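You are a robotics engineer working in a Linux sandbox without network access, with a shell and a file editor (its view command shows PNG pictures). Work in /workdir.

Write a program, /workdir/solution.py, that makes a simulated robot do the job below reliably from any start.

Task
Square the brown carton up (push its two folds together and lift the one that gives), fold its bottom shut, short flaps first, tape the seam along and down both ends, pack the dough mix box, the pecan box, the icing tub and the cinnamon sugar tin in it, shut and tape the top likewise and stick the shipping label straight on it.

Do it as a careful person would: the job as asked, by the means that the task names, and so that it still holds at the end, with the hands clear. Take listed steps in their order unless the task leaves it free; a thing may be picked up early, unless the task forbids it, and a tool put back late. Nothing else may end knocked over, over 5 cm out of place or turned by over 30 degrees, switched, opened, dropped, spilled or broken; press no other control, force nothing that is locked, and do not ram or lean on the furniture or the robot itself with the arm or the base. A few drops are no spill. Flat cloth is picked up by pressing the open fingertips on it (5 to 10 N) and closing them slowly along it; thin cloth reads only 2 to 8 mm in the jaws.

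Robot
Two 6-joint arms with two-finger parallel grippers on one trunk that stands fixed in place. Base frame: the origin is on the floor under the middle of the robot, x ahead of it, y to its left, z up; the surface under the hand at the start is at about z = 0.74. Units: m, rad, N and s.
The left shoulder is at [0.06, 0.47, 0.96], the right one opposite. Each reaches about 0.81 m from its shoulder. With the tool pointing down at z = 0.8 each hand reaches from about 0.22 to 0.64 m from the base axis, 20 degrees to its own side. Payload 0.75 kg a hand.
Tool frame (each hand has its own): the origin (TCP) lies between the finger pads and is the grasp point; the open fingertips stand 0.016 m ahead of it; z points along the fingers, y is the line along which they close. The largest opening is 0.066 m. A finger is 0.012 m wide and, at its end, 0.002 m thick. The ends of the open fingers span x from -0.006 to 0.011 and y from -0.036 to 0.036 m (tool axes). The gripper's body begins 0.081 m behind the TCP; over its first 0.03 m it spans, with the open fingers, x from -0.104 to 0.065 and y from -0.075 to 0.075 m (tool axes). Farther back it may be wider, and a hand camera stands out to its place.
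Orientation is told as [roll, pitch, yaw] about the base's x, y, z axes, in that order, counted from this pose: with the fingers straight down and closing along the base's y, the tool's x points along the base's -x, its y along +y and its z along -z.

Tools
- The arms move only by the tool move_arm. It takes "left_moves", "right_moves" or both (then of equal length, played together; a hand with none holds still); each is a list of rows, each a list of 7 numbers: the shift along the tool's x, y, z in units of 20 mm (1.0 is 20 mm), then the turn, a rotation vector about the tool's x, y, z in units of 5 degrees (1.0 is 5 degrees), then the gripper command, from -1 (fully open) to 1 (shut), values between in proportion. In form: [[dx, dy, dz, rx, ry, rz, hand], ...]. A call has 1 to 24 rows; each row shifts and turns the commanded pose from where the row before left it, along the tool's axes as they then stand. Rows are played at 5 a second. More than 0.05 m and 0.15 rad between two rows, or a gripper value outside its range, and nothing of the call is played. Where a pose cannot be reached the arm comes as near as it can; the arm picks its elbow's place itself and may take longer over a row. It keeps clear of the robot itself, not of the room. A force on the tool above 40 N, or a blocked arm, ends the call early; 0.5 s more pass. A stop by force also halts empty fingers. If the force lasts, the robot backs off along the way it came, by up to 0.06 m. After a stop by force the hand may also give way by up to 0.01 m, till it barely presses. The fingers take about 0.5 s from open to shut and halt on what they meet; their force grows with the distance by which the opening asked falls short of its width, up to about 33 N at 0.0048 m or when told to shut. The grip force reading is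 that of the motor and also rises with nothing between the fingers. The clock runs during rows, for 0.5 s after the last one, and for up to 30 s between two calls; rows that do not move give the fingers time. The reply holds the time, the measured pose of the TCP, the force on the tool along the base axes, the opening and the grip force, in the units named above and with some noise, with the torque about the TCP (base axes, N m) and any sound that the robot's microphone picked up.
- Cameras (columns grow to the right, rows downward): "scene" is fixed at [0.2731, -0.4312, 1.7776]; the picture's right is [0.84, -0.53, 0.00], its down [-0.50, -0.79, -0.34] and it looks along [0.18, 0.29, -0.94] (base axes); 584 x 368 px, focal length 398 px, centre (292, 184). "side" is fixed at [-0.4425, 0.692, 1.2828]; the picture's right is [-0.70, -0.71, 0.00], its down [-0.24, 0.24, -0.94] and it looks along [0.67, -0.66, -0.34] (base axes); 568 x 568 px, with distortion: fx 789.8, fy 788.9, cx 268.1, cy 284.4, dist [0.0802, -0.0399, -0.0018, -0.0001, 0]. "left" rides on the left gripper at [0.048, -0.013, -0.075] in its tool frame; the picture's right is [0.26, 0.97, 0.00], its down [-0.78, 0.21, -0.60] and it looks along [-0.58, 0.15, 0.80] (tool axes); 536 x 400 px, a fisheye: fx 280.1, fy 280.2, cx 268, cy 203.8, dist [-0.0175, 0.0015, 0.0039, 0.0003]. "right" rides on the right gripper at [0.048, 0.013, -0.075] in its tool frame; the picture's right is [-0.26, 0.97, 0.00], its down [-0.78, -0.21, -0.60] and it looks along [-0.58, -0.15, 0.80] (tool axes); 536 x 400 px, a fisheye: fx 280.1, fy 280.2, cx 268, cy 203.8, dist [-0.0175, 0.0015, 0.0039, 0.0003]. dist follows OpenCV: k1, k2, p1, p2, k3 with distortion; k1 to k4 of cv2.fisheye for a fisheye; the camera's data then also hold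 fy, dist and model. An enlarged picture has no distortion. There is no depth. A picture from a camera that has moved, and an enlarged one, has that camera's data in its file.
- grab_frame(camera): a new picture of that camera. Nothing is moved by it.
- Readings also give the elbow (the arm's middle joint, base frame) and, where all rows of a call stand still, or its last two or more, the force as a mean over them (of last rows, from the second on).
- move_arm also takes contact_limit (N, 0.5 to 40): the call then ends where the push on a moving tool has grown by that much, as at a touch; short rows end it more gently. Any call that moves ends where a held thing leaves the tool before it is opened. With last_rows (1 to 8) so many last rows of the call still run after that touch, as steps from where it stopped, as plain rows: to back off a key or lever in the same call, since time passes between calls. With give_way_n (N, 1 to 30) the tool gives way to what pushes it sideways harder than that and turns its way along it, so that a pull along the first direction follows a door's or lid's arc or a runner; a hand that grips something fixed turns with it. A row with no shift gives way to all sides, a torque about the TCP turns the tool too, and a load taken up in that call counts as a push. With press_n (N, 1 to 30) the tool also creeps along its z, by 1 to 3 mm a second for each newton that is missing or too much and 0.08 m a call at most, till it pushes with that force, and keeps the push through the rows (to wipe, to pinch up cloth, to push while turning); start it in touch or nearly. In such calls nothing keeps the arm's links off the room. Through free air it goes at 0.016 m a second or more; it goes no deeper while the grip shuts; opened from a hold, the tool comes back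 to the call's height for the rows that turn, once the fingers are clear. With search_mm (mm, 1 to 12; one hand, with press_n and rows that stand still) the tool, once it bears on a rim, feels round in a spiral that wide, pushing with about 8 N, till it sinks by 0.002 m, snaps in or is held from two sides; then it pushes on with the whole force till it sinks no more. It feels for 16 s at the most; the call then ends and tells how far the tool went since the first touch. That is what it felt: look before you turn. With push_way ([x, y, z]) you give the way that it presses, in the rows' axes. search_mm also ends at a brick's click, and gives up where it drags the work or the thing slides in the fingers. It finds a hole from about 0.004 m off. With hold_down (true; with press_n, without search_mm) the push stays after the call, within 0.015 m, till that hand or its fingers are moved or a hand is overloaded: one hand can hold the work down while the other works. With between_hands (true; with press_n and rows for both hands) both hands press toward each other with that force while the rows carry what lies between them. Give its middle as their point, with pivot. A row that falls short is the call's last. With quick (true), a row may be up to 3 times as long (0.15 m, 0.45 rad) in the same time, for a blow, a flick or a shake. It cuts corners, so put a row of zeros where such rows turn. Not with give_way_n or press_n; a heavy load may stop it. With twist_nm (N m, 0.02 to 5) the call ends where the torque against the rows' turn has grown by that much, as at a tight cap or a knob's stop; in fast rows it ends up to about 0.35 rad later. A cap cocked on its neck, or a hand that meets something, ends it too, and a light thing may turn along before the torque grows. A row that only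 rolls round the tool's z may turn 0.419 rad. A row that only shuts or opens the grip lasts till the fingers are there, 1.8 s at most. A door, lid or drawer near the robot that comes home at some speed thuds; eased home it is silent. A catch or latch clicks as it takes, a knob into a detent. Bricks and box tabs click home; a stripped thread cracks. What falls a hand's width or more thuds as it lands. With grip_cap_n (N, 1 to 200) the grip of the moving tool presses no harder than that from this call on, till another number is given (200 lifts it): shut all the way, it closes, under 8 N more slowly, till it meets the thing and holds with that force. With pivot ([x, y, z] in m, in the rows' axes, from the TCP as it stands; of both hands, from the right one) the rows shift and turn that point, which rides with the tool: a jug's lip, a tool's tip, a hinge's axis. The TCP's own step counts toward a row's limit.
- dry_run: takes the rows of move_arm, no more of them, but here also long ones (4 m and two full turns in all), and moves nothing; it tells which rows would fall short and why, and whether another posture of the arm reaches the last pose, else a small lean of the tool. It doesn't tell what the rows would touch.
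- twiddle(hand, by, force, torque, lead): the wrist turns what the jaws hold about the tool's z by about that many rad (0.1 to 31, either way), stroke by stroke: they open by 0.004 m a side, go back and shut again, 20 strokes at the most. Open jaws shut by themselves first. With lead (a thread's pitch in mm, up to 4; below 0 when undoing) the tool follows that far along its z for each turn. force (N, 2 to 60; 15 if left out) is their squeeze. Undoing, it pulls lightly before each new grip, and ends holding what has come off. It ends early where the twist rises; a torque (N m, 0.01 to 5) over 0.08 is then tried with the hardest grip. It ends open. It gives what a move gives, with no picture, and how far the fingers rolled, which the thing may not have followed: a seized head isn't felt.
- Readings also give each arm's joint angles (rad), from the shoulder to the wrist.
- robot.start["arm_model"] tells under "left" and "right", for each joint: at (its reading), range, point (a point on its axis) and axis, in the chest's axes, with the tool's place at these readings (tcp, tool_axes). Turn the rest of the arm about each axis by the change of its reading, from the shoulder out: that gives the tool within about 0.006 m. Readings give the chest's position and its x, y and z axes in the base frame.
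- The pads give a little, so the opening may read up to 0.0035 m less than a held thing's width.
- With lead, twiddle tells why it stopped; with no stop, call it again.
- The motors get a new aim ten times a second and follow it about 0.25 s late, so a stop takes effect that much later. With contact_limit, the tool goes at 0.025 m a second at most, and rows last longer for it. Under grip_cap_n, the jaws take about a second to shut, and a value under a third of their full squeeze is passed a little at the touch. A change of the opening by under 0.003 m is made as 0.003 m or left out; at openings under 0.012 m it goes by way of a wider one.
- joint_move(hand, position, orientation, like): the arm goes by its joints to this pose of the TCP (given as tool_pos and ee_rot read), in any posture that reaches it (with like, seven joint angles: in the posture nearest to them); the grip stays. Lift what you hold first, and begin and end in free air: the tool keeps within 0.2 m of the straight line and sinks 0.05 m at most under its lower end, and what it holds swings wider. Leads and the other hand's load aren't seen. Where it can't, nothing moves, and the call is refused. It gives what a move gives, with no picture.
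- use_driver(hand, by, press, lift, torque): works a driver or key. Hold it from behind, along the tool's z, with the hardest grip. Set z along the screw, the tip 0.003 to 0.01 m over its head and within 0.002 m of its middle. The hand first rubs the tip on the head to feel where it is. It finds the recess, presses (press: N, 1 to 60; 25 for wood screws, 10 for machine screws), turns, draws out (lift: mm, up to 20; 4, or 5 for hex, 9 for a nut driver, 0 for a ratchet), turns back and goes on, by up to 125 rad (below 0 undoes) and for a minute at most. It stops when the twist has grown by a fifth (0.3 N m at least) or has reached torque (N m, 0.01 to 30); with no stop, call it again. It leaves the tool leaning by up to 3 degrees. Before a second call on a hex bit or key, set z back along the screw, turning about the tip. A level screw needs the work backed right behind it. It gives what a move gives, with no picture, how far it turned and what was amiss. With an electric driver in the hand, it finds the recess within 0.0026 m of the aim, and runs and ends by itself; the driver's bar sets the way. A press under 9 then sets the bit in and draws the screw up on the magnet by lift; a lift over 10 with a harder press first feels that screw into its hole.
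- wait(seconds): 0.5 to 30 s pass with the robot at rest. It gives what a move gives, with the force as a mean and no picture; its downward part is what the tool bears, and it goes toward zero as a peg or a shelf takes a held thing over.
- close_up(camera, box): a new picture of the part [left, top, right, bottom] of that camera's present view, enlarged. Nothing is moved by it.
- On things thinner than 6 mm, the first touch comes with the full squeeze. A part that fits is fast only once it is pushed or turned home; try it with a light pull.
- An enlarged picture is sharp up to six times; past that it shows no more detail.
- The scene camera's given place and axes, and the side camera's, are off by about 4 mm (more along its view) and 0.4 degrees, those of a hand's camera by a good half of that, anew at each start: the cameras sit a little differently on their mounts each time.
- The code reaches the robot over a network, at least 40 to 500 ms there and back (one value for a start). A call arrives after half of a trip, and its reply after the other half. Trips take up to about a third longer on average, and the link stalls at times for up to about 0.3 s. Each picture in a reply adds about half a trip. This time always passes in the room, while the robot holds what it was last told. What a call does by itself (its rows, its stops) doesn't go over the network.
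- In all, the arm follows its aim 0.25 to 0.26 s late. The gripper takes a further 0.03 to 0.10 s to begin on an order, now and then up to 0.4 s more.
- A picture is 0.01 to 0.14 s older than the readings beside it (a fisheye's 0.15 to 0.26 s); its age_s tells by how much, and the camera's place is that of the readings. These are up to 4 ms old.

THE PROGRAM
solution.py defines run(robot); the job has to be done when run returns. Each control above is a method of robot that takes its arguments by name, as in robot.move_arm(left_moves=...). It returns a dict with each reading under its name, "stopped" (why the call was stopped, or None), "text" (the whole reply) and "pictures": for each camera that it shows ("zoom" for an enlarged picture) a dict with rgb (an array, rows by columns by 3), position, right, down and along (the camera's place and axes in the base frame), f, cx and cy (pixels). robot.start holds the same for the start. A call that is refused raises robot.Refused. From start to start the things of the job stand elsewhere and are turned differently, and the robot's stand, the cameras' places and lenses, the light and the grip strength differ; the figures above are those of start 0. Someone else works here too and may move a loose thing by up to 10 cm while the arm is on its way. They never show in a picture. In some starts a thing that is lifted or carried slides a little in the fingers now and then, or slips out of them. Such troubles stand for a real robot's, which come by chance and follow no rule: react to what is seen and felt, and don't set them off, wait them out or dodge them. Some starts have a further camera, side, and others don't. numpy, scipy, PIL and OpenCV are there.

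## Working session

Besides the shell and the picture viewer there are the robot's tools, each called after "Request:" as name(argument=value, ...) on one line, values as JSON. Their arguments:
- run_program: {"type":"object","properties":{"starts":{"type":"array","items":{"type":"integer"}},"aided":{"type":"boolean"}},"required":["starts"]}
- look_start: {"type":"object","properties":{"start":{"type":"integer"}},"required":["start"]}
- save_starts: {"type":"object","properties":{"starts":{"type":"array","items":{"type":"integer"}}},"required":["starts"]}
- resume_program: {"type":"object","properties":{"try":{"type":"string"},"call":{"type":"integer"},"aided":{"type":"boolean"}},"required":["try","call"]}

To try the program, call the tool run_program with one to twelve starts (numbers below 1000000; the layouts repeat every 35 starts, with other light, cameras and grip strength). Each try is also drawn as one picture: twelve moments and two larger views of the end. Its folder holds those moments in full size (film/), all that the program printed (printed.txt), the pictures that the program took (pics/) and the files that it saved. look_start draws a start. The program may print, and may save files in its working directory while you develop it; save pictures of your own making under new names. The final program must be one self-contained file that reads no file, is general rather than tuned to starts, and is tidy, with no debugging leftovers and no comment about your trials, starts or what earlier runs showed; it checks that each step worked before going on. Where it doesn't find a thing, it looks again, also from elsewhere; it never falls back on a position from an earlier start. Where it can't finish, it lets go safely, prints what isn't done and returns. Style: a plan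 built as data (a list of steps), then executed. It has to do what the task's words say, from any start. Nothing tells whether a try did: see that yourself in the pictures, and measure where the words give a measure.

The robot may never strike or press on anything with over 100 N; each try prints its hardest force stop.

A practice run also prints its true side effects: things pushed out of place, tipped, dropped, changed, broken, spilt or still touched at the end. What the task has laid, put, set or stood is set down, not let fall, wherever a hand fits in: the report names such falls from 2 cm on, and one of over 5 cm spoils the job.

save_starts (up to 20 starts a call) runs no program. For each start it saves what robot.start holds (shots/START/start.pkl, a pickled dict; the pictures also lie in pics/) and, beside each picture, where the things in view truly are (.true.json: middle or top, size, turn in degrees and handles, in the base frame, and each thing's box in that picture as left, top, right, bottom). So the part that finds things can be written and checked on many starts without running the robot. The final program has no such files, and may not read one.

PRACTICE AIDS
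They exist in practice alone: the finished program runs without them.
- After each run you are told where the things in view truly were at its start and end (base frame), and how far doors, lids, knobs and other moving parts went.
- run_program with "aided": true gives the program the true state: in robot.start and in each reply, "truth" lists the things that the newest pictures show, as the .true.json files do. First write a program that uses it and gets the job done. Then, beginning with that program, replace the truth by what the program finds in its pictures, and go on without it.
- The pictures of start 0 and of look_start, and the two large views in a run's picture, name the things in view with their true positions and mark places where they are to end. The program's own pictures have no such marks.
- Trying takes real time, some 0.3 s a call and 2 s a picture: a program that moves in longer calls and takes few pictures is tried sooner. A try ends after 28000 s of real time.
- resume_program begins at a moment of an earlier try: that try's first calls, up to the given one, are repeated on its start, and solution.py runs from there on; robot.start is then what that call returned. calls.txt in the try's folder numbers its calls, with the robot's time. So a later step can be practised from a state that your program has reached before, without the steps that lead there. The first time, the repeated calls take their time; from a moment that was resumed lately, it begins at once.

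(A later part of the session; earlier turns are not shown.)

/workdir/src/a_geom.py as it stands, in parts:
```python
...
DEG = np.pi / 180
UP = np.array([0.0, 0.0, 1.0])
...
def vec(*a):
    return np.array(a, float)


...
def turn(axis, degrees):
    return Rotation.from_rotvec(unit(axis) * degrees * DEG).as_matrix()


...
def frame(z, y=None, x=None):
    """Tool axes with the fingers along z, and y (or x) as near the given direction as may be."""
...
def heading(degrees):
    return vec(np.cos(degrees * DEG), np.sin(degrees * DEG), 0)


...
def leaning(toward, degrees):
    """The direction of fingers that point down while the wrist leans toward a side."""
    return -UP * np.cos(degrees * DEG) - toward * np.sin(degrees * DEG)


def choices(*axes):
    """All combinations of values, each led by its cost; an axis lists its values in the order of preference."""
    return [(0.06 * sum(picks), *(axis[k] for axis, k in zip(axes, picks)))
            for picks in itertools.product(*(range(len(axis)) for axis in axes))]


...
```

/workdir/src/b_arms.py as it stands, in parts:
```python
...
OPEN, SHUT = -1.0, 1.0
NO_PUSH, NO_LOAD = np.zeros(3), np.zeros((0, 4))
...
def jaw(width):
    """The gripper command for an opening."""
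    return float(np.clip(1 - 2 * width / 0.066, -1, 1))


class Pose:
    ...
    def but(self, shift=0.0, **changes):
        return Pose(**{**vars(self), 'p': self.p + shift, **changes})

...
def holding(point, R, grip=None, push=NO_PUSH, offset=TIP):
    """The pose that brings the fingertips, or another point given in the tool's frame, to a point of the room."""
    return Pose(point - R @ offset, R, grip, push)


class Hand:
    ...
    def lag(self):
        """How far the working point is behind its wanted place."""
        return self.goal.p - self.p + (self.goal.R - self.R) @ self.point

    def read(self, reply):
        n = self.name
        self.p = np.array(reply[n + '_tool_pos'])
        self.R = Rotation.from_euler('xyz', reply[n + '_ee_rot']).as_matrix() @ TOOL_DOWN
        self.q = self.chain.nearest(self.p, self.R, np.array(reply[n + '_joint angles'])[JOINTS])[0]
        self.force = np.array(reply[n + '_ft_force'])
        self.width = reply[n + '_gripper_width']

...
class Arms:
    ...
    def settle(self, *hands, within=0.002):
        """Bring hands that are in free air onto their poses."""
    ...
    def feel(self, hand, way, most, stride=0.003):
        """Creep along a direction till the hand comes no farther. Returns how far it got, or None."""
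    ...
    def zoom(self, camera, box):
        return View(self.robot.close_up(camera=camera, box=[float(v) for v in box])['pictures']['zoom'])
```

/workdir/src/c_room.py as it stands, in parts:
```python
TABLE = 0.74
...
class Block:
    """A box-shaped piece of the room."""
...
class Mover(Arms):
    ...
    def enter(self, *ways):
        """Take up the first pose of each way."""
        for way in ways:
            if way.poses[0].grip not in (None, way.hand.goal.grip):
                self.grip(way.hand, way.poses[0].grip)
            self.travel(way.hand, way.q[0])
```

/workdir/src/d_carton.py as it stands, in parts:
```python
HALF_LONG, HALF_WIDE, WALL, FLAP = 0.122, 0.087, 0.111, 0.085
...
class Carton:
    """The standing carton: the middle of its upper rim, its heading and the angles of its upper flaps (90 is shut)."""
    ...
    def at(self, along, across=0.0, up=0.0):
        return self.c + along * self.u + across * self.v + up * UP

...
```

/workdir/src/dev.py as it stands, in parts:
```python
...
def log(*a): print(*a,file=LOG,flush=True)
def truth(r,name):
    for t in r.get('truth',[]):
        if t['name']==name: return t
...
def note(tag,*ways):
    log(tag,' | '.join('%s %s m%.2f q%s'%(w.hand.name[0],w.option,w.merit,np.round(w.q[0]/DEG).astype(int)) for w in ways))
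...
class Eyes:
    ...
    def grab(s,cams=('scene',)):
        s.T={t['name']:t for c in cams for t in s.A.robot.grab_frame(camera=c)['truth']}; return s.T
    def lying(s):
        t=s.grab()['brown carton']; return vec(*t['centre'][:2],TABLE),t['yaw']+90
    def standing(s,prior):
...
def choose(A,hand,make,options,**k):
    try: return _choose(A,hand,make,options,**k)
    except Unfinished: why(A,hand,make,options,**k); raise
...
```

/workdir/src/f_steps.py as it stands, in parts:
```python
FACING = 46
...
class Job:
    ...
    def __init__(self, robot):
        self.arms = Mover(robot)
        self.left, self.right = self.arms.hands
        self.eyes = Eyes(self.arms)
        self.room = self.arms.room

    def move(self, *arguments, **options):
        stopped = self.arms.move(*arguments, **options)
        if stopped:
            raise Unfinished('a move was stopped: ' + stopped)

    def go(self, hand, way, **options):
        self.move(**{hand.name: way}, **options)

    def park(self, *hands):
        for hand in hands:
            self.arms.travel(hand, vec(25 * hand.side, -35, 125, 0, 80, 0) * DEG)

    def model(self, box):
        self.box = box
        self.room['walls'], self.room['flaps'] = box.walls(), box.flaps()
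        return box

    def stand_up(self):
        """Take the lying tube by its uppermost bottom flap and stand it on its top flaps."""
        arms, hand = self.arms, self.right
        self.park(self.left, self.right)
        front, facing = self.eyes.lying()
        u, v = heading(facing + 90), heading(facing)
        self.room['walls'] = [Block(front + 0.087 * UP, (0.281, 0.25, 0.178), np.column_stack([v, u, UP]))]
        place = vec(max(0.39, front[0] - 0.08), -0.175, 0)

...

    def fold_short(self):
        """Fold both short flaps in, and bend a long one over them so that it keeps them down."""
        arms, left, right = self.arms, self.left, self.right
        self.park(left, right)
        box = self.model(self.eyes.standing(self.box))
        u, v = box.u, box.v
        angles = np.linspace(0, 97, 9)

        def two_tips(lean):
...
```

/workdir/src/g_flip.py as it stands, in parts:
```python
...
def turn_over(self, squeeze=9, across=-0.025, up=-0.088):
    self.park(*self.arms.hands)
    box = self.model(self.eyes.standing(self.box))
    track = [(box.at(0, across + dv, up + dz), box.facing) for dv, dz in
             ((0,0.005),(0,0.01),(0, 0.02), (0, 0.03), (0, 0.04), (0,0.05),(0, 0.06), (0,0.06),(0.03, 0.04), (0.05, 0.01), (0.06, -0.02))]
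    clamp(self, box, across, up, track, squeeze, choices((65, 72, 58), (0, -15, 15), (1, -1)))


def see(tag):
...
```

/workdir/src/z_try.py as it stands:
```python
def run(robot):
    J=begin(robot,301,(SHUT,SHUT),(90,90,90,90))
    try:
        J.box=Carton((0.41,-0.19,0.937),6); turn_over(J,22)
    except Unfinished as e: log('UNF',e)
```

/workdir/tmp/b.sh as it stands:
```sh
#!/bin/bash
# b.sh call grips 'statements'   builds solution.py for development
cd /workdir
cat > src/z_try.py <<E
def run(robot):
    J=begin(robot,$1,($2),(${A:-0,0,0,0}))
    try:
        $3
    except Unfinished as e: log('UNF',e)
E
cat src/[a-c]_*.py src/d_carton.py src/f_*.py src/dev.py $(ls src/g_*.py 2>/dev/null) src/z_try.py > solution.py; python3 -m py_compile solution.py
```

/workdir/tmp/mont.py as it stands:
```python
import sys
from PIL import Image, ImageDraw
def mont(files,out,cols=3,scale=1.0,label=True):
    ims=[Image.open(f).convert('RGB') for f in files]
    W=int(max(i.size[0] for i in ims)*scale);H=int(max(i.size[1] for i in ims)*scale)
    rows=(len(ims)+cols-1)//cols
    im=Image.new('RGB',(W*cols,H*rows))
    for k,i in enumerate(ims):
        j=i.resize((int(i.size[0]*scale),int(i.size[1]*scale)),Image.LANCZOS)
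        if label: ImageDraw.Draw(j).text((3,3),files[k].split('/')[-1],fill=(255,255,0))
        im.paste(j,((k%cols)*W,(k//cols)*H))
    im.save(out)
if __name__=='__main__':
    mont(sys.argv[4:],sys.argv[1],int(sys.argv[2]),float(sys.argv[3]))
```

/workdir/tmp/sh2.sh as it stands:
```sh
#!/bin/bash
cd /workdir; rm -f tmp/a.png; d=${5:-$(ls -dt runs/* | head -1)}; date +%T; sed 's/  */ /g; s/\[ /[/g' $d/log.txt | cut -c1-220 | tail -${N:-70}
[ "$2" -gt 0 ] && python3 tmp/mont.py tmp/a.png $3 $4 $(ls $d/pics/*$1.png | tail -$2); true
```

```bash
cd /workdir; N=70 tmp/sh2.sh zoom 12 4 0.5
```

```text
17:09:19
 box [0.41 -0.1878 0.937 ] 6 [0, 89.8, 90.1, 90.1] top 0.937
clamp l (65, 0, 1) m1.96 q[46 28 104 107 36 -128] | r (65, 0, 1) m1.95 q[-12 22 116 60 83 -140]
touch #320 y-3.0 t90 z0.883 l [-46 124 -40] e[6 5 -6] r [-14 -125 -35] e[0 -2 -1] 
k4 #322 y-3.0 t90 z0.881 l [-46 124 -40] e[5 7 -12] r [-17 -126 -28] e[-3 -1 -1] 
k5 #324 y-4.0 t90 z0.883 l [-48 124 -34] e[8 7 -10] r [-17 -125 -26] e[-3 0 -2] 
k6 #326 y-5.0 t90 z0.885 l [-50 124 -20] e[10 6 -4] r [-18 -124 -19] e[-4 -1 -2] 
k7 #328 y-5.0 t90 z0.885 l [-50 123 -12] e[9 6 -5] r [-19 -124 -10] e[-5 0 -3] 
k8 #330 y-5.0 t90 z0.886 l [-51 122 0] e[9 7 -3] r [-20 -125 -1] e[-6 1 -4] 
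k9 #332 y-4.0 t90 z0.885 l [-48 122 8] e[8 7 -6] r [-20 -126 13] e[-4 1 -1] 
k10 #334 y-4.0 t90 z0.885 l [-48 122 18] e[8 7 -5] r [-20 -127 22] e[-5 1 -2] 
k11 #336 y-4.0 t90 z0.885 l [-48 122 19] e[8 7 -5] r [-20 -127 22] e[-5 1 -1] 
k12 #338 y-2.0 t90 z0.885 l [-16 124 -4] e[3 6 -7] r [12 -126 1] e[-3 -1 -2] 
UNF a move was stopped: stopped in row 6 (right hand): the arm was blocked (hand on something outside); the commanded pose is now the measured one
```

```bash
cd /workdir; sed -i 's/choices((65, 72, 58), (0, -15, 15), (1, -1)))/choices((90,), (0, -15, 15), (1, -1)))/; s/(0.05, 0.01), (0.06, -0.02))/(0.05, 0.01), (0.06, -0.005))/' src/g_flip.py; A=90,90,90,90 tmp/b.sh 301 'SHUT,SHUT' 'J.box=Carton((0.41,-0.19,0.937),6); turn_over(J,12)'; ls src_old; cat runs/022*/log.txt | head -30 | cut -c1-200
```

```text
a_geom.py
b_arms.py
c_room.py
dev.py
exp1.py
exp10.py
exp11.py
exp12.py
exp13.py
exp14.py
exp15.py
exp16.py
exp17.py
exp18.py
exp19.py
exp2.py
exp20.py
exp21.py
exp22.py
exp23.py
exp24.py
exp25.py
exp3.py
exp4.py
exp5.py
exp6.py
exp7.py
exp8.py
exp9.py
```

Request:
resume_program(try="077_start24", call=301, aided=true)

```text
start 24: the program ran to its end; ended at 415 s after 44 calls; force stops 0; side effects: none; picture: runs/080_start24/film.png
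truly, at the start (base frame, m): brown carton middle [0.382, -0.01, 0.742], turned -92.0 degrees; dough mix box middle [0.395, 0.377, 0.779], turned -72.0 degrees; brown carton inside top [0.332, -0.008, 0.828], turned -92.0 degrees; pecan box middle [0.33, 0.262, 0.771], turned -72.0 degrees; icing tub middle [0.302, 0.378, 0.774], turned -75.0 degrees; cinnamon sugar tin middle [0.424, 0.265, 0.78], turned -75.0 degrees; shipping label middle [0.524, 0.175, 0.815], turned -99.0 degrees; brown carton left wall middle [0.383, 0.026, 0.749], turned to 2.0 degrees (shut 90.0, open 0.0); brown carton left bottom flap middle [0.288, 0.029, 0.749], turned to 0.0 degrees (shut 90.0, open 0.0); brown carton front bottom flap middle [0.283, -0.006, 0.742], turned to 0.0 degrees (shut 90.0, open 0.0); packing board middle [0.361, 0.323, 0.742], turned -75.0 degrees; brown carton back wall middle [0.375, -0.179, 0.752], turned to 178.0 degrees (shut 90.0, open 0.0); brown carton back bottom flap middle [0.277, -0.176, 0.752], turned to 0.0 degrees (shut 90.0, open 0.0); brown carton left top flap middle [0.478, 0.022, 0.749], turned to 0.0 degrees (shut 90.0, open 0.0); brown carton front top flap middle [0.481, -0.013, 0.742], turned to 0.0 degrees (shut 90.0, open 0.0); brown carton back top flap middle [0.474, -0.183, 0.752], turned to 0.0 degrees (shut 90.0, open 0.0)
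truly, at the end (base frame, m): brown carton middle [0.363, -0.174, 0.881], turned -93.0 degrees; dough mix box middle [0.395, 0.377, 0.779], turned -72.0 degrees; brown carton inside top [0.45, -0.179, 0.931], turned -93.0 degrees; pecan box middle [0.33, 0.262, 0.771], turned -72.0 degrees; icing tub middle [0.302, 0.378, 0.774], turned -75.0 degrees; cinnamon sugar tin middle [0.424, 0.265, 0.78], turned -75.0 degrees; shipping label middle [0.524, 0.175, 0.815], turned -99.0 degrees; brown carton right wall middle [0.443, -0.297, 0.881], turned to 92.1 degrees (shut 90.0, open 0.0); brown carton left wall middle [0.457, -0.054, 0.881], turned to 92.1 degrees (shut 90.0, open 0.0); brown carton left bottom flap middle [0.456, -0.097, 0.933], turned to 89.7 degrees (shut 90.0, open 0.0); brown carton right top flap middle [0.443, -0.297, 0.787], turned to 0.0 degrees (shut 90.0, open 0.0); brown carton right bottom flap middle [0.444, -0.254, 0.933], turned to 89.7 degrees (shut 90.0, open 0.0); brown carton left top flap middle [0.457, -0.054, 0.787], turned to -0.0 degrees (shut 90.0, open 0.0); brown carton front bottom flap middle [0.406, -0.176, 0.937], turned to 90.0 degrees (shut 90.0, open 0.0); red tape gun middle [0.472, -0.496, 0.769], turned -16.0 degrees; brown carton back bottom flap middle [0.494, -0.175, 0.937], turned to 90.0 degrees (shut 90.0, open 0.0)
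truly, parts that move: brown carton left wall turns from 90 (shut) to 0 (open) degrees: 2 at the start, 2 to 92.1 on the way, 92.1 at the end; brown carton left bottom flap turns from 90 (shut) to 0 (open) degrees: 0 at the start, 0 to 89.8 on the way, 89.7 at the end; brown carton front bottom flap turns from 90 (shut) to 0 (open) degrees: 0 at the start, 0 to 90.1 on the way, 90 at the end; brown carton back wall turns from 90 (shut) to 0 (open) degrees: 178 at the start, 87.9 to 178 on the way, 87.9 at the end; brown carton back bottom flap turns from 90 (shut) to 0 (open) degrees: 0 at the start, 0 to 90.1 on the way, 90 at the end; brown carton left top flap turns from 90 (shut) to 0 (open) degrees: 0 at the start, 0 to 0 on the way, -0 at the end; brown carton front top flap turns from 90 (shut) to 0 (open) degrees: 0 at the start, 0 to 0.6 on the way, 0.5 at the end; brown carton back top flap turns from 90 (shut) to 0 (open) degrees: 0 at the start, 0 to 1.4 on the way, 1.4 at the end
```

```bash
cd /workdir; N=70 tmp/sh2.sh zoom 12 4 0.5
```

```text
17:12:16
 box [0.41 -0.1878 0.937 ] 6 [0, 89.8, 90.1, 90.1] top 0.937
clamp l (90, 0, 1) m1.82 q[44 39 107 135 65 -157] | r (90, 0, 1) m1.95 q[-16 37 113 71 100 -152]
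touch #321 y-1.0 t90 z0.881 l [-24 120 -34] e[6 3 -2] r [1 -127 -31] e[2 -2 1] 
k4 #323 y-2.0 t90 z0.884 l [-26 120 -37] e[6 5 -7] r [2 -127 -30] e[1 0 1] 
k5 #325 y-2.0 t90 z0.888 l [-26 119 -39] e[6 5 -10] r [0 -128 -28] e[-1 0 1] 
k6 #327 y-2.0 t90 z0.899 l [-26 118 -38] e[6 5 -8] r [0 -129 -28] e[-1 0 2] 
k7 #329 y-2.0 t90 z0.909 l [-25 119 -37] e[6 5 -7] r [1 -128 -29] e[-1 1 1] 
k8 #331 y-2.0 t90 z0.919 l [-25 119 -38] e[7 5 -8] r [0 -128 -29] e[-1 0 1] 
k9 #333 y-3.0 t90 z0.929 l [-26 120 -36] e[8 5 -6] r [1 -126 -31] e[-2 1 -1] 
k10 #335 y-4.0 t91 z0.931 l [-23 120 -28] e[9 6 -7] r [6 -126 -22] e[-2 2 -2] 
k11 #337 y-5.0 t91 z0.931 l [-25 120 -28] e[9 6 -7] r [9 -125 -22] e[-3 2 -2] 
k12 #339 y-4.0 t90 z0.913 l [-26 121 -29] e[4 5 -5] r [11 -125 -23] e[-1 0 1] 
k13 #341 y-4.0 t90 z0.886 l [-26 120 -32] e[4 3 -5] r [12 -126 -29] e[0 -2 -2] 
k14 #343 y-4.0 t90 z0.881 l [-25 119 -35] e[6 3 2] r [15 -127 -36] e[4 -3 1] 
free #345 y-3.0 t90 z0.881 l [-30 160 11] e[1 1 -2] r [19 -170 10] e[-1 1 -3] 
```

```bash
cd /workdir
cat > src/g_mu.py <<'E'


def mu(J):
    A=J.arms; h=J.right; J.park(J.left); box=J.model(J.eyes.standing(J.box)); k=1
    def where(): return np.array(truth(A.robot.close_up(camera='scene',box=[0,0,584,368]),'brown carton')['centre'])
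    c0=was=where(); first=True
    for grip,tilts in ((SHUT,[(0,0),(8,0),(16,0),(25,0),(40,0),(-8,0),(-16,0),(-25,0),(-40,0),(0,8),(0,16),(0,25),(0,-12)]),(OPEN,[(0,0),(12,0),(25,0),(-12,0),(-25,0),(0,10)])):
        for a,b in tilts:
            R=frame(-UP,y=box.u)@turn(vec(0,1,0),a)@turn(vec(1,0,0),b); c=box.c+(was-c0)-0.04*box.v*0
            P=holding(c+(0.033*np.sin(abs(b)*DEG)*UP if grip==OPEN else 0),R,grip)
            if first: A.enter(A.choose(h,lambda:[P.but(0.05*UP)],[(0,)])); first=False
            J.go(h,P.but(0.025*UP)); J.go(h,[P,P.but(-0.004*UP,push=-14*UP)],step=0.008); J.go(h,h.goal.but(k*0.035*box.v),step=0.005); F=h.force; e=h.lag()
            J.go(h,h.goal.but(0.03*UP,push=NO_PUSH)); now=where()
            log(grip,'edge',('+x' if (R[2,0]<0) else '-x'),a,b,'moved %.0f'%((now-was)@box.v*k*1000),np.round(F),np.round(e*1000)); was=now; k=-1 if (now-c0)@box.v>0.005 else 1
E
A=90,90,90,90 tmp/b.sh 301 'SHUT,SHUT' 'J.box=Carton((0.41,-0.19,0.937),6,(90,)*4); mu(J)'
```

```text
(no output)
```

Request:
resume_program(try="077_start24", call=301, aided=true)

```text
start 24: the program ran to its end; ended at 412 s after 32 calls; force stops 0; side effects: none; picture: runs/081_start24/film.png
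truly, at the start (base frame, m): brown carton middle [0.382, -0.01, 0.742], turned -92.0 degrees; dough mix box middle [0.395, 0.377, 0.779], turned -72.0 degrees; brown carton inside top [0.332, -0.008, 0.828], turned -92.0 degrees; pecan box middle [0.33, 0.262, 0.771], turned -72.0 degrees; icing tub middle [0.302, 0.378, 0.774], turned -75.0 degrees; cinnamon sugar tin middle [0.424, 0.265, 0.78], turned -75.0 degrees; shipping label middle [0.524, 0.175, 0.815], turned -99.0 degrees; brown carton left wall middle [0.383, 0.026, 0.749], turned to 2.0 degrees (shut 90.0, open 0.0); brown carton left bottom flap middle [0.288, 0.029, 0.749], turned to 0.0 degrees (shut 90.0, open 0.0); brown carton front bottom flap middle [0.283, -0.006, 0.742], turned to 0.0 degrees (shut 90.0, open 0.0); packing board middle [0.361, 0.323, 0.742], turned -75.0 degrees; brown carton back wall middle [0.375, -0.179, 0.752], turned to 178.0 degrees (shut 90.0, open 0.0); brown carton back bottom flap middle [0.277, -0.176, 0.752], turned to 0.0 degrees (shut 90.0, open 0.0); brown carton left top flap middle [0.478, 0.022, 0.749], turned to 0.0 degrees (shut 90.0, open 0.0); brown carton front top flap middle [0.481, -0.013, 0.742], turned to 0.0 degrees (shut 90.0, open 0.0); brown carton back top flap middle [0.474, -0.183, 0.752], turned to 0.0 degrees (shut 90.0, open 0.0)
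truly, at the end (base frame, m): brown carton middle [0.309, -0.186, 0.881], turned -87.0 degrees; dough mix box middle [0.395, 0.377, 0.779], turned -72.0 degrees; brown carton inside top [0.396, -0.182, 0.931], turned -87.0 degrees; pecan box middle [0.33, 0.262, 0.771], turned -72.0 degrees; icing tub middle [0.302, 0.378, 0.774], turned -75.0 degrees; cinnamon sugar tin middle [0.424, 0.265, 0.78], turned -75.0 degrees; shipping label middle [0.524, 0.175, 0.815], turned -99.0 degrees; brown carton back bottom flap middle [0.439, -0.173, 0.937], turned to 90.3 degrees (shut 90.0, open 0.0); brown carton front bottom flap middle [0.352, -0.184, 0.937], turned to 90.1 degrees (shut 90.0, open 0.0); brown carton left bottom flap middle [0.393, -0.1, 0.933], turned to 90.0 degrees (shut 90.0, open 0.0); brown carton right bottom flap middle [0.398, -0.257, 0.933], turned to 90.0 degrees (shut 90.0, open 0.0); brown carton back wall middle [0.482, -0.171, 0.881], turned to 87.9 degrees (shut 90.0, open 0.0); brown carton left wall middle [0.389, -0.057, 0.881], turned to 92.1 degrees (shut 90.0, open 0.0); brown carton right wall middle [0.401, -0.3, 0.881], turned to 92.1 degrees (shut 90.0, open 0.0); brown carton back top flap middle [0.478, -0.171, 0.783], turned to 5.6 degrees (shut 90.0, open 0.0); brown carton front top flap middle [0.309, -0.186, 0.783], turned to 0.4 degrees (shut 90.0, open 0.0)
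truly, parts that move: brown carton left wall turns from 90 (shut) to 0 (open) degrees: 2 at the start, 2 to 92.1 on the way, 92.1 at the end; brown carton left bottom flap turns from 90 (shut) to 0 (open) degrees: 0 at the start, 0 to 90 on the way, 90 at the end; brown carton front bottom flap turns from 90 (shut) to 0 (open) degrees: 0 at the start, 0 to 90.1 on the way, 90.1 at the end; brown carton back wall turns from 90 (shut) to 0 (open) degrees: 178 at the start, 87.9 to 178 on the way, 87.9 at the end; brown carton back bottom flap turns from 90 (shut) to 0 (open) degrees: 0 at the start, 0 to 90.3 on the way, 90.3 at the end; brown carton left top flap turns from 90 (shut) to 0 (open) degrees: 0 at the start, 0 to 1.5 on the way, 1.5 at the end; brown carton front top flap turns from 90 (shut) to 0 (open) degrees: 0 at the start, -1.6 to 12.9 on the way, 0.4 at the end; brown carton back top flap turns from 90 (shut) to 0 (open) degrees: 0 at the start, 0 to 17.5 on the way, 5.6 at the end
```

```bash
cd /workdir; N=70 tmp/sh2.sh zoom 0 4 0.5
```

```text
17:15:33
 box [0.4102 -0.1881 0.937 ] 6 [89.8, 89.8, 90.1, 90.1] top 0.937
1.0 edge -x 0 0 moved 7 [-13. -9. 8.] [1. -1. -4.]
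1.0 edge -x 8 0 moved 34 [12. 10. 9.] [-4. 0. -7.]
1.0 edge -x 16 0 moved 13 [-15. -10. 13.] [2. -1. -8.]
1.0 edge -x 25 0 moved 1 [-18. -10. 14.] [5. -4. -10.]
UNF a move was stopped: out of reach
```

```bash
cd /workdir; cat > src/g_mu.py <<'E'


def mu(J):
    A=J.arms; box=J.model(J.eyes.standing(J.box)); box=Carton(box.c,0); first=True
    def where(): return truth(A.robot.close_up(camera='scene',box=[0,0,584,368]),'brown carton')
    for grip,roll,tests in ((SHUT,0,[(90,0,12),(90,0,5),(83,0,12),(76,0,12),(70,0,12),(97,0,12),(104,0,12),(90,8,12),(90,-8,12),(90,16,12)]),(OPEN,0,[(90,0,12),(80,0,12),(70,0,12),(55,0,12)])):
        for lean,away,F in tests:
            def pose(e,out,up,f=0):
                t=turn(UP,away*e)@(e*box.u); return holding(box.at(e*(HALF_LONG+out),0,up-0.035),frame(leaning(t,lean),x=-UP),grip,-f*e*box.u)
            if first: A.enter(*(A.choose(h,lambda:[pose(h.side,0.04,0.0)],[(0,)]) for h in A.hands)); first=False
            J.move(*(pose(e,0.025,0) for e in (1,-1))); A.settle(*A.hands)
            J.move(*([pose(e,0,0),pose(e,0,0,F),pose(e,0,0,F),pose(e,0,0.025,F),pose(e,0,0.025,F)] for e in (1,-1)),step=0.006); b=where()
            J.move(*([pose(e,0,0,F),pose(e,0,0),pose(e,0.025,0)] for e in (1,-1)),step=0.006)
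            log(grip,lean,away,F,'lift %.0f'%(b['centre'][2]*1000-881),b['yaw'],b['tilt'],b['centre'])
E
A=90,90,90,90 tmp/b.sh 301 'SHUT,SHUT' 'J.box=Carton((0.41,-0.19,0.937),6,(90,)*4); mu(J)'
```

```text
(no output)
```

Request:
resume_program(try="077_start24", call=301, aided=true)

```text
start 24: the program ran to its end; ended at 505 s after 78 calls; force stops 0; side effects: none; picture: runs/082_start24/film.png
truly, at the start (base frame, m): brown carton middle [0.382, -0.01, 0.742], turned -92.0 degrees; dough mix box middle [0.395, 0.377, 0.779], turned -72.0 degrees; brown carton inside top [0.332, -0.008, 0.828], turned -92.0 degrees; pecan box middle [0.33, 0.262, 0.771], turned -72.0 degrees; icing tub middle [0.302, 0.378, 0.774], turned -75.0 degrees; cinnamon sugar tin middle [0.424, 0.265, 0.78], turned -75.0 degrees; shipping label middle [0.524, 0.175, 0.815], turned -99.0 degrees; brown carton left wall middle [0.383, 0.026, 0.749], turned to 2.0 degrees (shut 90.0, open 0.0); brown carton left bottom flap middle [0.288, 0.029, 0.749], turned to 0.0 degrees (shut 90.0, open 0.0); brown carton front bottom flap middle [0.283, -0.006, 0.742], turned to 0.0 degrees (shut 90.0, open 0.0); packing board middle [0.361, 0.323, 0.742], turned -75.0 degrees; brown carton back wall middle [0.375, -0.179, 0.752], turned to 178.0 degrees (shut 90.0, open 0.0); brown carton back bottom flap middle [0.277, -0.176, 0.752], turned to 0.0 degrees (shut 90.0, open 0.0); brown carton left top flap middle [0.478, 0.022, 0.749], turned to 0.0 degrees (shut 90.0, open 0.0); brown carton front top flap middle [0.481, -0.013, 0.742], turned to 0.0 degrees (shut 90.0, open 0.0); brown carton back top flap middle [0.474, -0.183, 0.752], turned to 0.0 degrees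 (shut 90.0, open 0.0)
truly, at the end (base frame, m): brown carton middle [0.319, -0.19, 0.881], turned -91.0 degrees; dough mix box middle [0.395, 0.377, 0.779], turned -72.0 degrees; brown carton inside top [0.406, -0.191, 0.931], turned -91.0 degrees; pecan box middle [0.33, 0.262, 0.771], turned -72.0 degrees; icing tub middle [0.302, 0.378, 0.774], turned -75.0 degrees; cinnamon sugar tin middle [0.424, 0.265, 0.78], turned -75.0 degrees; shipping label middle [0.524, 0.175, 0.815], turned -99.0 degrees; brown carton right wall middle [0.405, -0.309, 0.881], turned to 92.1 degrees (shut 90.0, open 0.0); brown carton left wall middle [0.407, -0.066, 0.881], turned to 92.1 degrees (shut 90.0, open 0.0); brown carton left bottom flap middle [0.409, -0.109, 0.933], turned to 89.7 degrees (shut 90.0, open 0.0); brown carton right bottom flap middle [0.404, -0.266, 0.933], turned to 89.7 degrees (shut 90.0, open 0.0); brown carton right top flap middle [0.405, -0.309, 0.787], turned to 0.0 degrees (shut 90.0, open 0.0); brown carton left top flap middle [0.407, -0.066, 0.787], turned to -0.0 degrees (shut 90.0, open 0.0); brown carton back bottom flap middle [0.45, -0.185, 0.937], turned to 89.7 degrees (shut 90.0, open 0.0); brown carton front bottom flap middle [0.363, -0.19, 0.937], turned to 89.9 degrees (shut 90.0, open 0.0); brown carton back wall middle [0.493, -0.185, 0.881], turned to 87.9 degrees (shut 90.0, open 0.0)
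truly, parts that move: brown carton left wall turns from 90 (shut) to 0 (open) degrees: 2 at the start, 2 to 92.1 on the way, 92.1 at the end; brown carton left bottom flap turns from 90 (shut) to 0 (open) degrees: 0 at the start, 0 to 89.8 on the way, 89.7 at the end; brown carton front bottom flap turns from 90 (shut) to 0 (open) degrees: 0 at the start, 0 to 90.1 on the way, 89.9 at the end; brown carton back wall turns from 90 (shut) to 0 (open) degrees: 178 at the start, 87.9 to 178 on the way, 87.9 at the end; brown carton back bottom flap turns from 90 (shut) to 0 (open) degrees: 0 at the start, 0 to 90.1 on the way, 89.7 at the end; brown carton left top flap turns from 90 (shut) to 0 (open) degrees: 0 at the start, 0 to 0 on the way, -0 at the end; brown carton front top flap turns from 90 (shut) to 0 (open) degrees: 0 at the start, 0 to 0 on the way, 0 at the end; brown carton back top flap turns from 90 (shut) to 0 (open) degrees: 0 at the start, 0 to 1.4 on the way, 1.4 at the end
```

```bash
cd /workdir; N=70 tmp/sh2.sh zoom 0 4 0.5
```

```text
17:19:00
 box [0.4103 -0.1875 0.937 ] 6 [89.8, 89.8, 90.1, 90.1] top 0.937
1.0 90 0 12 lift 14 -100.0 90 [0.311, -0.163, 0.895]
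1.0 90 0 5 lift 11 -99.0 90 [0.315, -0.165, 0.892]
1.0 83 0 12 lift 11 -99.0 90 [0.316, -0.166, 0.892]
1.0 76 0 12 lift 14 -99.0 90 [0.312, -0.166, 0.895]
1.0 70 0 12 lift 5 -98.0 90 [0.31, -0.171, 0.886]
1.0 97 0 12 lift 23 -101.0 90 [0.314, -0.164, 0.904]
1.0 104 0 12 lift 24 -103.0 90 [0.316, -0.159, 0.905]
1.0 90 8 12 lift 22 -100.0 90 [0.314, -0.165, 0.903]
1.0 90 -8 12 lift 12 -99.0 90 [0.32, -0.167, 0.893]
1.0 90 16 12 lift 21 -100.0 90 [0.318, -0.164, 0.902]
-1.0 90 0 12 lift 23 -90.0 90 [0.313, -0.184, 0.904]
-1.0 80 0 12 lift 13 -90.0 90 [0.313, -0.182, 0.894]
-1.0 70 0 12 lift 3 -90.0 90 [0.315, -0.186, 0.884]
-1.0 55 0 12 lift 1 -91.0 90 [0.316, -0.186, 0.882]
```

```bash
cd /workdir; cat tmp/util.py; python3 - <<'E'
from PIL import Image
import glob
f=sorted(glob.glob('/workdir/runs/080*/pics/*zoom.png')); g=sorted(glob.glob('/workdir/runs/079*/pics/*zoom.png'))
ims=[Image.open(x).resize((640,640),Image.LANCZOS) for x in (f[-13],g[-3])]
o=Image.new('RGB',(1280,640)); [o.paste(i,(640*k,0)) for k,i in enumerate(ims)]; o.save('/workdir/tmp/a.png'); print(f[-13],g[-3])
E
```

```text
import sys,json,glob,os
exec(open('/workdir/src/a_geom.py').read())
from PIL import Image
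np.set_printoptions(precision=4, suppress=True, linewidth=200)
def load(f):
    d=json.load(open(f.replace('.png','.json'))); d['rgb']=np.array(Image.open(f).convert('RGB')); return View(d)
def rect(v,c,yaw,z,xr,yr,res,grid=0.02):
    xs=np.arange(xr[0],xr[1],res); ys=np.arange(yr[1],yr[0],-res)
    X,Y=np.meshgrid(xs,ys); P=np.stack([X,Y,0*X],-1)@turn(UP,yaw).T+vec(c[0],c[1],z)
    uv=v.project(P).astype(np.float32)
    im=cv2.remap(v.rgb,uv[...,0],uv[...,1],cv2.INTER_CUBIC)
    if grid:
        o=im.copy()
        for g in np.arange(-1,1,grid):
            i=int(round((g-xr[0])/res)); j=int(round((yr[1]-g)/res))
            if 0<=i<im.shape[1]: o[:,i]=(0,255,255); cv2.putText(o,'%d'%round(g*1000),(i+2,12),0,0.4,(255,255,0))
            if 0<=j<im.shape[0]: o[j]=(0,255,255); cv2.putText(o,'%d'%round(g*1000),(2,j-2),0,0.4,(255,255,0))
        im=cv2.addWeighted(im,0.4,o,0.6,0)
    return im
def last(): return sorted(glob.glob('/workdir/runs/*'))[-1]
/workdir/runs/080_start24/pics/368_zoom.png /workdir/runs/079_start24/pics/381_zoom.png
```

View /workdir/tmp/a.png

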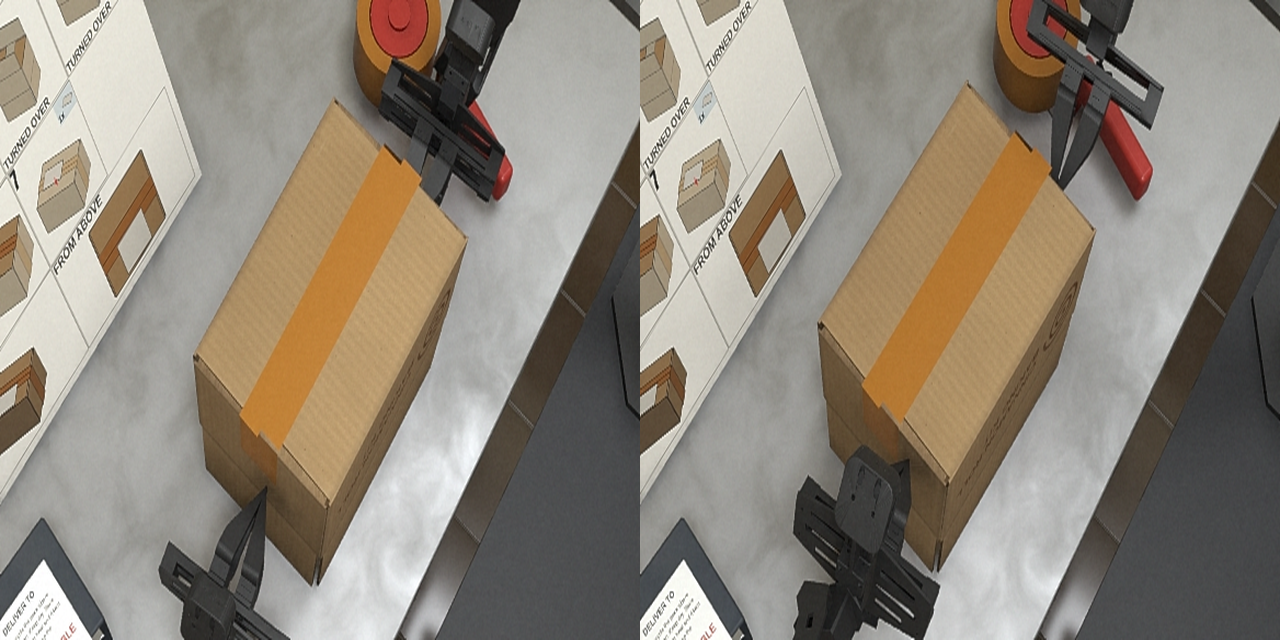

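```bash
cd /workdir; python3 - <<'E'
s=open('src/g_mu.py').read()
a=s.index("    for grip,roll,tests"); b=s.index("        for lean,away,F")
s=s[:a]+"""    for grip,roll,tests in ((OPEN,0,[(90,0,12),(85,0,12),(95,0,12),(100,0,12),(90,0,6),(85,0,20)]),(OPEN,180,[(90,0,12),(80,0,12),(65,0,12),(50,0,12)]),(SHUT,180,[(90,0,12),(80,0,12),(65,0,12),(50,0,12)]),(SHUT,90,[(90,0,12),(80,0,12),(65,0,12),(98,0,12)])):
        first=True
"""+s[b:]
s=s.replace("frame(leaning(t,lean),x=-UP),grip","frame(leaning(t,lean),x=-UP)@turn(UP,roll*e),grip").replace("log(grip,lean","log(grip,roll,lean").replace("up-0.035","up-0.02").replace("box.at(e*(HALF_LONG+out),0,","box.at(e*(HALF_LONG+out),-0.012*e*(grip>0),")
s=s.replace("if first: A.enter(","if first: J.model(box); J.park(*A.hands); A.enter(").replace("box=Carton(box.c,0)","box=Carton(box.c,0,(90,)*4)")
open('src/g_mu.py','w').write(s)
E
A=90,90,90,90 tmp/b.sh 301 'SHUT,SHUT' 'J.box=Carton((0.41,-0.19,0.937),6,(90,)*4); mu(J)'
```

```text
(no output)
```

Request:
resume_program(try="077_start24", call=301, aided=true)

```text
start 24: the program ran to its end; ended at 593 s after 134 calls; force stops 0; side effects: none; picture: runs/083_start24/film.png
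truly, at the start (base frame, m): brown carton middle [0.382, -0.01, 0.742], turned -92.0 degrees; dough mix box middle [0.395, 0.377, 0.779], turned -72.0 degrees; brown carton inside top [0.332, -0.008, 0.828], turned -92.0 degrees; pecan box middle [0.33, 0.262, 0.771], turned -72.0 degrees; icing tub middle [0.302, 0.378, 0.774], turned -75.0 degrees; cinnamon sugar tin middle [0.424, 0.265, 0.78], turned -75.0 degrees; shipping label middle [0.524, 0.175, 0.815], turned -99.0 degrees; brown carton left wall middle [0.383, 0.026, 0.749], turned to 2.0 degrees (shut 90.0, open 0.0); brown carton left bottom flap middle [0.288, 0.029, 0.749], turned to 0.0 degrees (shut 90.0, open 0.0); brown carton front bottom flap middle [0.283, -0.006, 0.742], turned to 0.0 degrees (shut 90.0, open 0.0); packing board middle [0.361, 0.323, 0.742], turned -75.0 degrees; brown carton back wall middle [0.375, -0.179, 0.752], turned to 178.0 degrees (shut 90.0, open 0.0); brown carton back bottom flap middle [0.277, -0.176, 0.752], turned to 0.0 degrees (shut 90.0, open 0.0); brown carton left top flap middle [0.478, 0.022, 0.749], turned to 0.0 degrees (shut 90.0, open 0.0); brown carton front top flap middle [0.481, -0.013, 0.742], turned to 0.0 degrees (shut 90.0, open 0.0); brown carton back top flap middle [0.474, -0.183, 0.752], turned to 0.0 degrees (shut 90.0, open 0.0)
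truly, at the end (base frame, m): brown carton middle [0.348, -0.18, 0.881], turned -92.0 degrees; dough mix box middle [0.395, 0.377, 0.779], turned -72.0 degrees; brown carton inside top [0.435, -0.183, 0.931], turned -92.0 degrees; pecan box middle [0.33, 0.262, 0.771], turned -72.0 degrees; icing tub middle [0.302, 0.378, 0.774], turned -75.0 degrees; cinnamon sugar tin middle [0.424, 0.265, 0.78], turned -75.0 degrees; shipping label middle [0.524, 0.175, 0.815], turned -99.0 degrees; brown carton right wall middle [0.431, -0.301, 0.881], turned to 92.1 degrees (shut 90.0, open 0.0); brown carton left wall middle [0.44, -0.058, 0.881], turned to 92.1 degrees (shut 90.0, open 0.0); brown carton left bottom flap middle [0.44, -0.101, 0.933], turned to 89.7 degrees (shut 90.0, open 0.0); brown carton right bottom flap middle [0.431, -0.258, 0.933], turned to 89.7 degrees (shut 90.0, open 0.0); brown carton right top flap middle [0.431, -0.301, 0.787], turned to 0.1 degrees (shut 90.0, open 0.0); brown carton left top flap middle [0.44, -0.058, 0.787], turned to -0.1 degrees (shut 90.0, open 0.0); brown carton front bottom flap middle [0.391, -0.181, 0.937], turned to 89.8 degrees (shut 90.0, open 0.0); brown carton back bottom flap middle [0.479, -0.178, 0.937], turned to 89.6 degrees (shut 90.0, open 0.0); brown carton back wall middle [0.522, -0.18, 0.881], turned to 87.9 degrees (shut 90.0, open 0.0)
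truly, parts that move: brown carton left wall turns from 90 (shut) to 0 (open) degrees: 2 at the start, 2 to 92.1 on the way, 92.1 at the end; brown carton left bottom flap turns from 90 (shut) to 0 (open) degrees: 0 at the start, 0 to 89.8 on the way, 89.7 at the end; brown carton front bottom flap turns from 90 (shut) to 0 (open) degrees: 0 at the start, 0 to 90.1 on the way, 89.8 at the end; brown carton back wall turns from 90 (shut) to 0 (open) degrees: 178 at the start, 87.9 to 178 on the way, 87.9 at the end; brown carton back bottom flap turns from 90 (shut) to 0 (open) degrees: 0 at the start, 0 to 90.1 on the way, 89.6 at the end; brown carton left top flap turns from 90 (shut) to 0 (open) degrees: 0 at the start, -0.1 to 0 on the way, -0.1 at the end; brown carton front top flap turns from 90 (shut) to 0 (open) degrees: 0 at the start, -1.2 to 0.7 on the way, 0.7 at the end; brown carton back top flap turns from 90 (shut) to 0 (open) degrees: 0 at the start, 0 to 1.4 on the way, 0.1 at the end
```

```bash
cd /workdir; N=70 tmp/sh2.sh zoom 0 4 0.5
```

```text
17:25:41
 box [0.4103 -0.1875 0.937 ] 6 [89.8, 89.8, 90.1, 90.1] top 0.937
-1.0 0 90 0 12 lift 25 -90.0 90 [0.318, -0.185, 0.906]
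-1.0 0 85 0 12 lift 13 -90.0 90 [0.318, -0.181, 0.894]
-1.0 0 95 0 12 lift 24 -90.0 90 [0.32, -0.184, 0.905]
-1.0 0 100 0 12 lift 25 -90.0 90 [0.322, -0.183, 0.906]
-1.0 0 90 0 6 lift 20 -90.0 95 [0.318, -0.182, 0.901]
-1.0 0 85 0 20 lift 15 -90.0 90 [0.323, -0.182, 0.896]
-1.0 180 90 0 12 lift 22 -90.0 90 [0.324, -0.183, 0.903]
-1.0 180 80 0 12 lift 12 -90.0 90 [0.324, -0.18, 0.893]
-1.0 180 65 0 12 lift 10 -91.0 90 [0.324, -0.182, 0.891]
-1.0 180 50 0 12 lift 0 -93.0 90 [0.323, -0.161, 0.881]
1.0 180 90 0 12 lift 23 -93.0 90 [0.342, -0.179, 0.904]
1.0 180 80 0 12 lift 12 -94.0 90 [0.342, -0.174, 0.893]
1.0 180 65 0 12 lift 11 -91.0 90 [0.341, -0.181, 0.892]
1.0 180 50 0 12 lift 10 -89.0 90 [0.337, -0.188, 0.891]
1.0 90 90 0 12 lift 24 -91.0 91 [0.344, -0.181, 0.905]
1.0 90 80 0 12 lift 25 -91.0 90 [0.344, -0.183, 0.906]
1.0 90 65 0 12 lift 7 -91.0 90 [0.344, -0.183, 0.888]
1.0 90 98 0 12 lift 24 -92.0 90 [0.348, -0.181, 0.905]
```

```bash
cd /workdir
mv src/g_mu.py src_old/; python3 - <<'E'
s=open('src/f_steps.py').read()
a=s.index("    def stand_up(self):"); b=s.index("    def fold_short(self):")
new='''    def stand_up(self, below):
        """Take the lying carton by its uppermost near flap, and stand it on its far end with flaps this long below."""
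        arms, hand = self.arms, self.right
        self.park(self.left, self.right)
        front, facing = self.eyes.lying()
        u, v = heading(facing + 90), heading(facing)
        self.room['walls'] = [Block(front + 0.087 * UP, (0.281, 0.25, 0.178), np.column_stack([v, u, UP]))]
        self.room['flaps'] = []
        place = self.place

        def path(skew, side, aside, first, last):
            def pose(point, pitch, swung, grip):
                R = turn(UP, swung) @ turn(u, pitch) @ frame(turn(UP, skew) @ v, y=-side * UP)
                return holding(point, R, grip)

            edge = front + aside * u - 0.098 * v + 0.175 * UP
            end = place + 0.087 * heading(FACING) + aside * heading(FACING + 90)
            poses = [pose(edge - 0.06 * v + 0.09 * UP, first, 0, OPEN), pose(edge - 0.055 * v + 0.02 * UP, first, 0, OPEN),
                     pose(edge, first, 0, OPEN), pose(edge + 0.004 * v + 0.02 * UP, first, 0, SHUT)]
            for part, back, height, tilt, pitch, swung in (
                    (0.15, 0, 0.235, 0.3, 42, 0), (0.3, 0, 0.26, 0.6, 60, 0), (0.45, 0, 0.265, 0.8, 80, 0.1),
                    (0.8, 0.05, 0.235, 1, last + 6, 0.7), (1, 0.03, 0.21, 1, last + 3, 1), (1, 0.005, 0.19, 1, last, 1)):
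                point = vec(*(edge + (end - edge) * part)[:2], TABLE + height + tilt * below) - back * heading(FACING)
                poses.append(pose(point, pitch, swung * (FACING - facing), SHUT))
            clear = poses[-1].but(0.02 * UP, grip=jaw(0.04))
            return poses + [clear, clear.but(0.03 * UP - 0.07 * heading(FACING))]

        way = arms.choose(hand, path, choices((15, 25, 5, -10), (1, -1), (-0.01, -0.04), (25, 35), (91, 87, 83, 79)),
                          ignore=('walls',))
        note('T1', way)
        arms.enter(way)
        self.go(hand, way.poses[1:3], step=0.015)
        self.go(hand, way.poses[3], step=0.005)
        arms.grip(hand, SHUT)
        see('pinch')
        self.go(hand, way.poses[4:-2], step=0.012, spin=4)
        see('carried')
        arms.feel(hand, -UP, 0.05, 0.004)
        arms.grip(hand, jaw(0.04))
        self.go(hand, way.poses[-2:], step=0.015)
        see('stood')
        self.model(Carton(place + (TABLE + WALL + below) * UP, FACING))

    def clamp(self, track, squeeze, options):
        """Take the carton between two fingertips on its end walls, and lead it through a track of places and axes."""
        arms = self.arms

        def tip(end):
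            def path(lean, away, roll):
                toward = turn(UP, away) @ vec(0, end, 0)
                R = turn(vec(0, 1, 0), roll) @ frame(leaning(toward, lean), x=-UP)

                def pose(middle, axes, out, push=0):
                    u = end * axes[:, 1]
                    return holding(middle + (HALF_LONG + out) * u, axes @ R, SHUT, -push * u)

                return ([pose(*track[0], 0.05).but(0.04 * UP), pose(*track[0], 0.025), pose(*track[0], 0)]
                        + [pose(*stop, 0, squeeze) for stop in track]
                        + [pose(*track[-1], 0.02), pose(*track[-1], 0.05).but(0.04 * UP)])
            return path

        ways = [arms.choose(hand, tip(hand.side), options, ignore=('walls', 'flaps'), width=0.0) for hand in arms.hands]
        note('clamp', *ways)
        arms.enter(*ways)
        self.move(*(way.poses[1] for way in ways))
        arms.settle(*arms.hands)
        self.move(*(way.poses[2:4] for way in ways), step=0.008)
        see('touch')
        for k in range(3, len(track) + 3, 2):
            self.move(*(way.poses[k:min(k + 2, len(track) + 3)] for way in ways), step=0.006, spin=3)
            see('k%d' % k)
        self.move(*(way.poses[-2:] for way in ways), step=0.008)
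        see('free')

    def swivel(self, place, facing):
        """Slide and turn the shut carton on the table."""
        self.park(self.left, self.right)
        box = self.model(self.eyes.standing(self.box))
        goal = Carton((*place[:2], box.c[2]), facing, box.angles.values())
        self.clamp([(box.c + (goal.c - box.c) * t - 0.025 * UP, turn(UP, box.facing + (facing - box.facing) * t))
                    for t in np.linspace(0, 1, 5)], 4, choices((40, 32, 50), (0, -20, 20, -40), (0,)))
        self.model(goal)

    def tip_over(self):
        """Lay the carton on its far wall, with its open top toward the robot."""
        self.park(self.left, self.right)
        box = self.model(self.eyes.standing(self.box))
        lever = vec(-HALF_WIDE - 0.048, 0, WALL + FLAP - 0.03)

        def stop(angle):
            R = turn(vec(0, 1, 0), angle)
            ahead = max(0, ((R - turn(vec(0, 1, 0), 50)) @ lever)[0])
            return box.at(0, -0.048 + ahead, TABLE - box.c[2] + (R @ lever)[2] + 0.003 * (angle > 0)), box.R @ R

        self.clamp([stop(angle) for angle in np.linspace(0, 90, 10)], 12, choices((97,), (0,), (-55, -45, -65)))

'''
s=s[:a]+new+s[b:]
s=s.replace("        self.room = self.arms.room\n","        self.room = self.arms.room\n        self.place = vec(0.39, -0.175, 0)\n")
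open('src/f_steps.py','w').write(s)
s=open('src/dev.py').read()
s=s.replace("t=s.grab()['brown carton']; return vec(*t['centre'][:2],TABLE),t['yaw']+90","t=s.grab()['brown carton']; log(' lying',t['centre'],t['yaw'],t['tilt']); return vec(*t['centre'][:2],TABLE),t['yaw']+90")
open('src/dev.py','w').write(s)
E
mv src/g_flip.py src_old/; A=90,90,90,90 tmp/b.sh 301 'SHUT,SHUT' 'J.box=Carton((0.41,-0.19,0.937),6,(90,)*4); J.tip_over(); J.stand_up(0)'; C='[(0.41,-0.19,5),(0.38,-0.25,0),(0.45,-0.25,10),(0.45,-0.2,20),(0.38,-0.2,-10)]' W=300 python3 tmp/off.py 'J.tip_over(); BOX=(BOX[0]+0.055,BOX[1],0,BOX[3]-8); J.stand_up(0)' '(90,90,90,90)' '(0.937,)'
```

```text
(0.41, -0.19, 0.937, 5) 
    (97, 0, -65) fl1 room -0.05@0 q5 100@12 jump 0.23 gap 74@12 [] q[ -17   31  115 -112 -108  -34] 
    (97, 0, -55) fl1 room -0.05@0 q5 99@12 jump 0.23 gap 67@13 [] q[ -17   31  116 -112 -108  -25] 
    (97, 0, -45) fl1 room -0.06@0 q5 98@12 jump 0.23 gap 62@12 [] q[ -17   32  116 -111 -108  -15] | apart 9000  0.0s
(0.38, -0.25, 0.937, 0) 
    (97, 0, -65) fl1 room -0.07@0 q5 102@2 jump 0.23 gap 74@13 [] q[ -30   27  124 -121 -109  -41] 
    (97, 0, -55) fl1 room -0.08@0 q5 101@12 jump 0.23 gap 67@12 [] q[ -30   28  124 -121 -110  -31] 
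    (97, 0, -45) fl1 room -0.09@0 q5 100@12 jump 0.23 gap 62@12 [] q[ -30   28  124 -120 -110  -22 | apart 9000  0.0s
(0.45, -0.25, 0.937, 10) 
    (97, 0, -65) fl1 room -0.23@0 q5 108@12 jump 0.24 gap 74@13 [] q[ -21   42   92 -116 -118  -25] 
    (97, 0, -55) fl1 room -0.24@0 q5 107@12 jump 0.24 gap 67@12 [] q[ -21   42   93 -115 -118  -15] 
    (97, 0, -45) fl1 room -0.24@0 q5 106@12 jump 0.24 gap 62@13 [] q[ -21   42   93 -114 -119   - | apart 9000  0.0s
(0.45, -0.2, 0.937, 20) 
    (97, 0, -65) fl1 room -0.29@0 q5 110@12 jump 0.26 gap 74@12 [] q[ -12   49   78 -112 -122  -17] 
    (97, 0, -45) fl1 room -0.29@0 q5 108@12 jump 0.25 gap 62@13 [] q[ -12   49   79 -110 -122    3] 
    (97, 0, -55) fl1 room -0.30@0 q5 109@12 jump 0.25 gap 67@13 [] q[ -12   49   78 -111 -122   - | apart 9000  0.0s
(0.38, -0.2, 0.937, -10) 
    (97, 0, -45) fl1 room 0.02@12 q5 64@12 jump 0.25 gap 62@13 [] q[ 38  69  51 -67 -64  98] 
    (97, 0, -55) fl1 room -0.00@12 q5 65@12 jump 0.25 gap 67@12 [] q[ 38  70  49 -68 -65  89] 
    (97, 0, -65) fl1 room -0.02@12 q5 66@12 jump 0.25 gap 74@12 [] q[ 38  71  47 -68 -66  80] 
    (97, 0, -45 | apart 9000  0.0s
```

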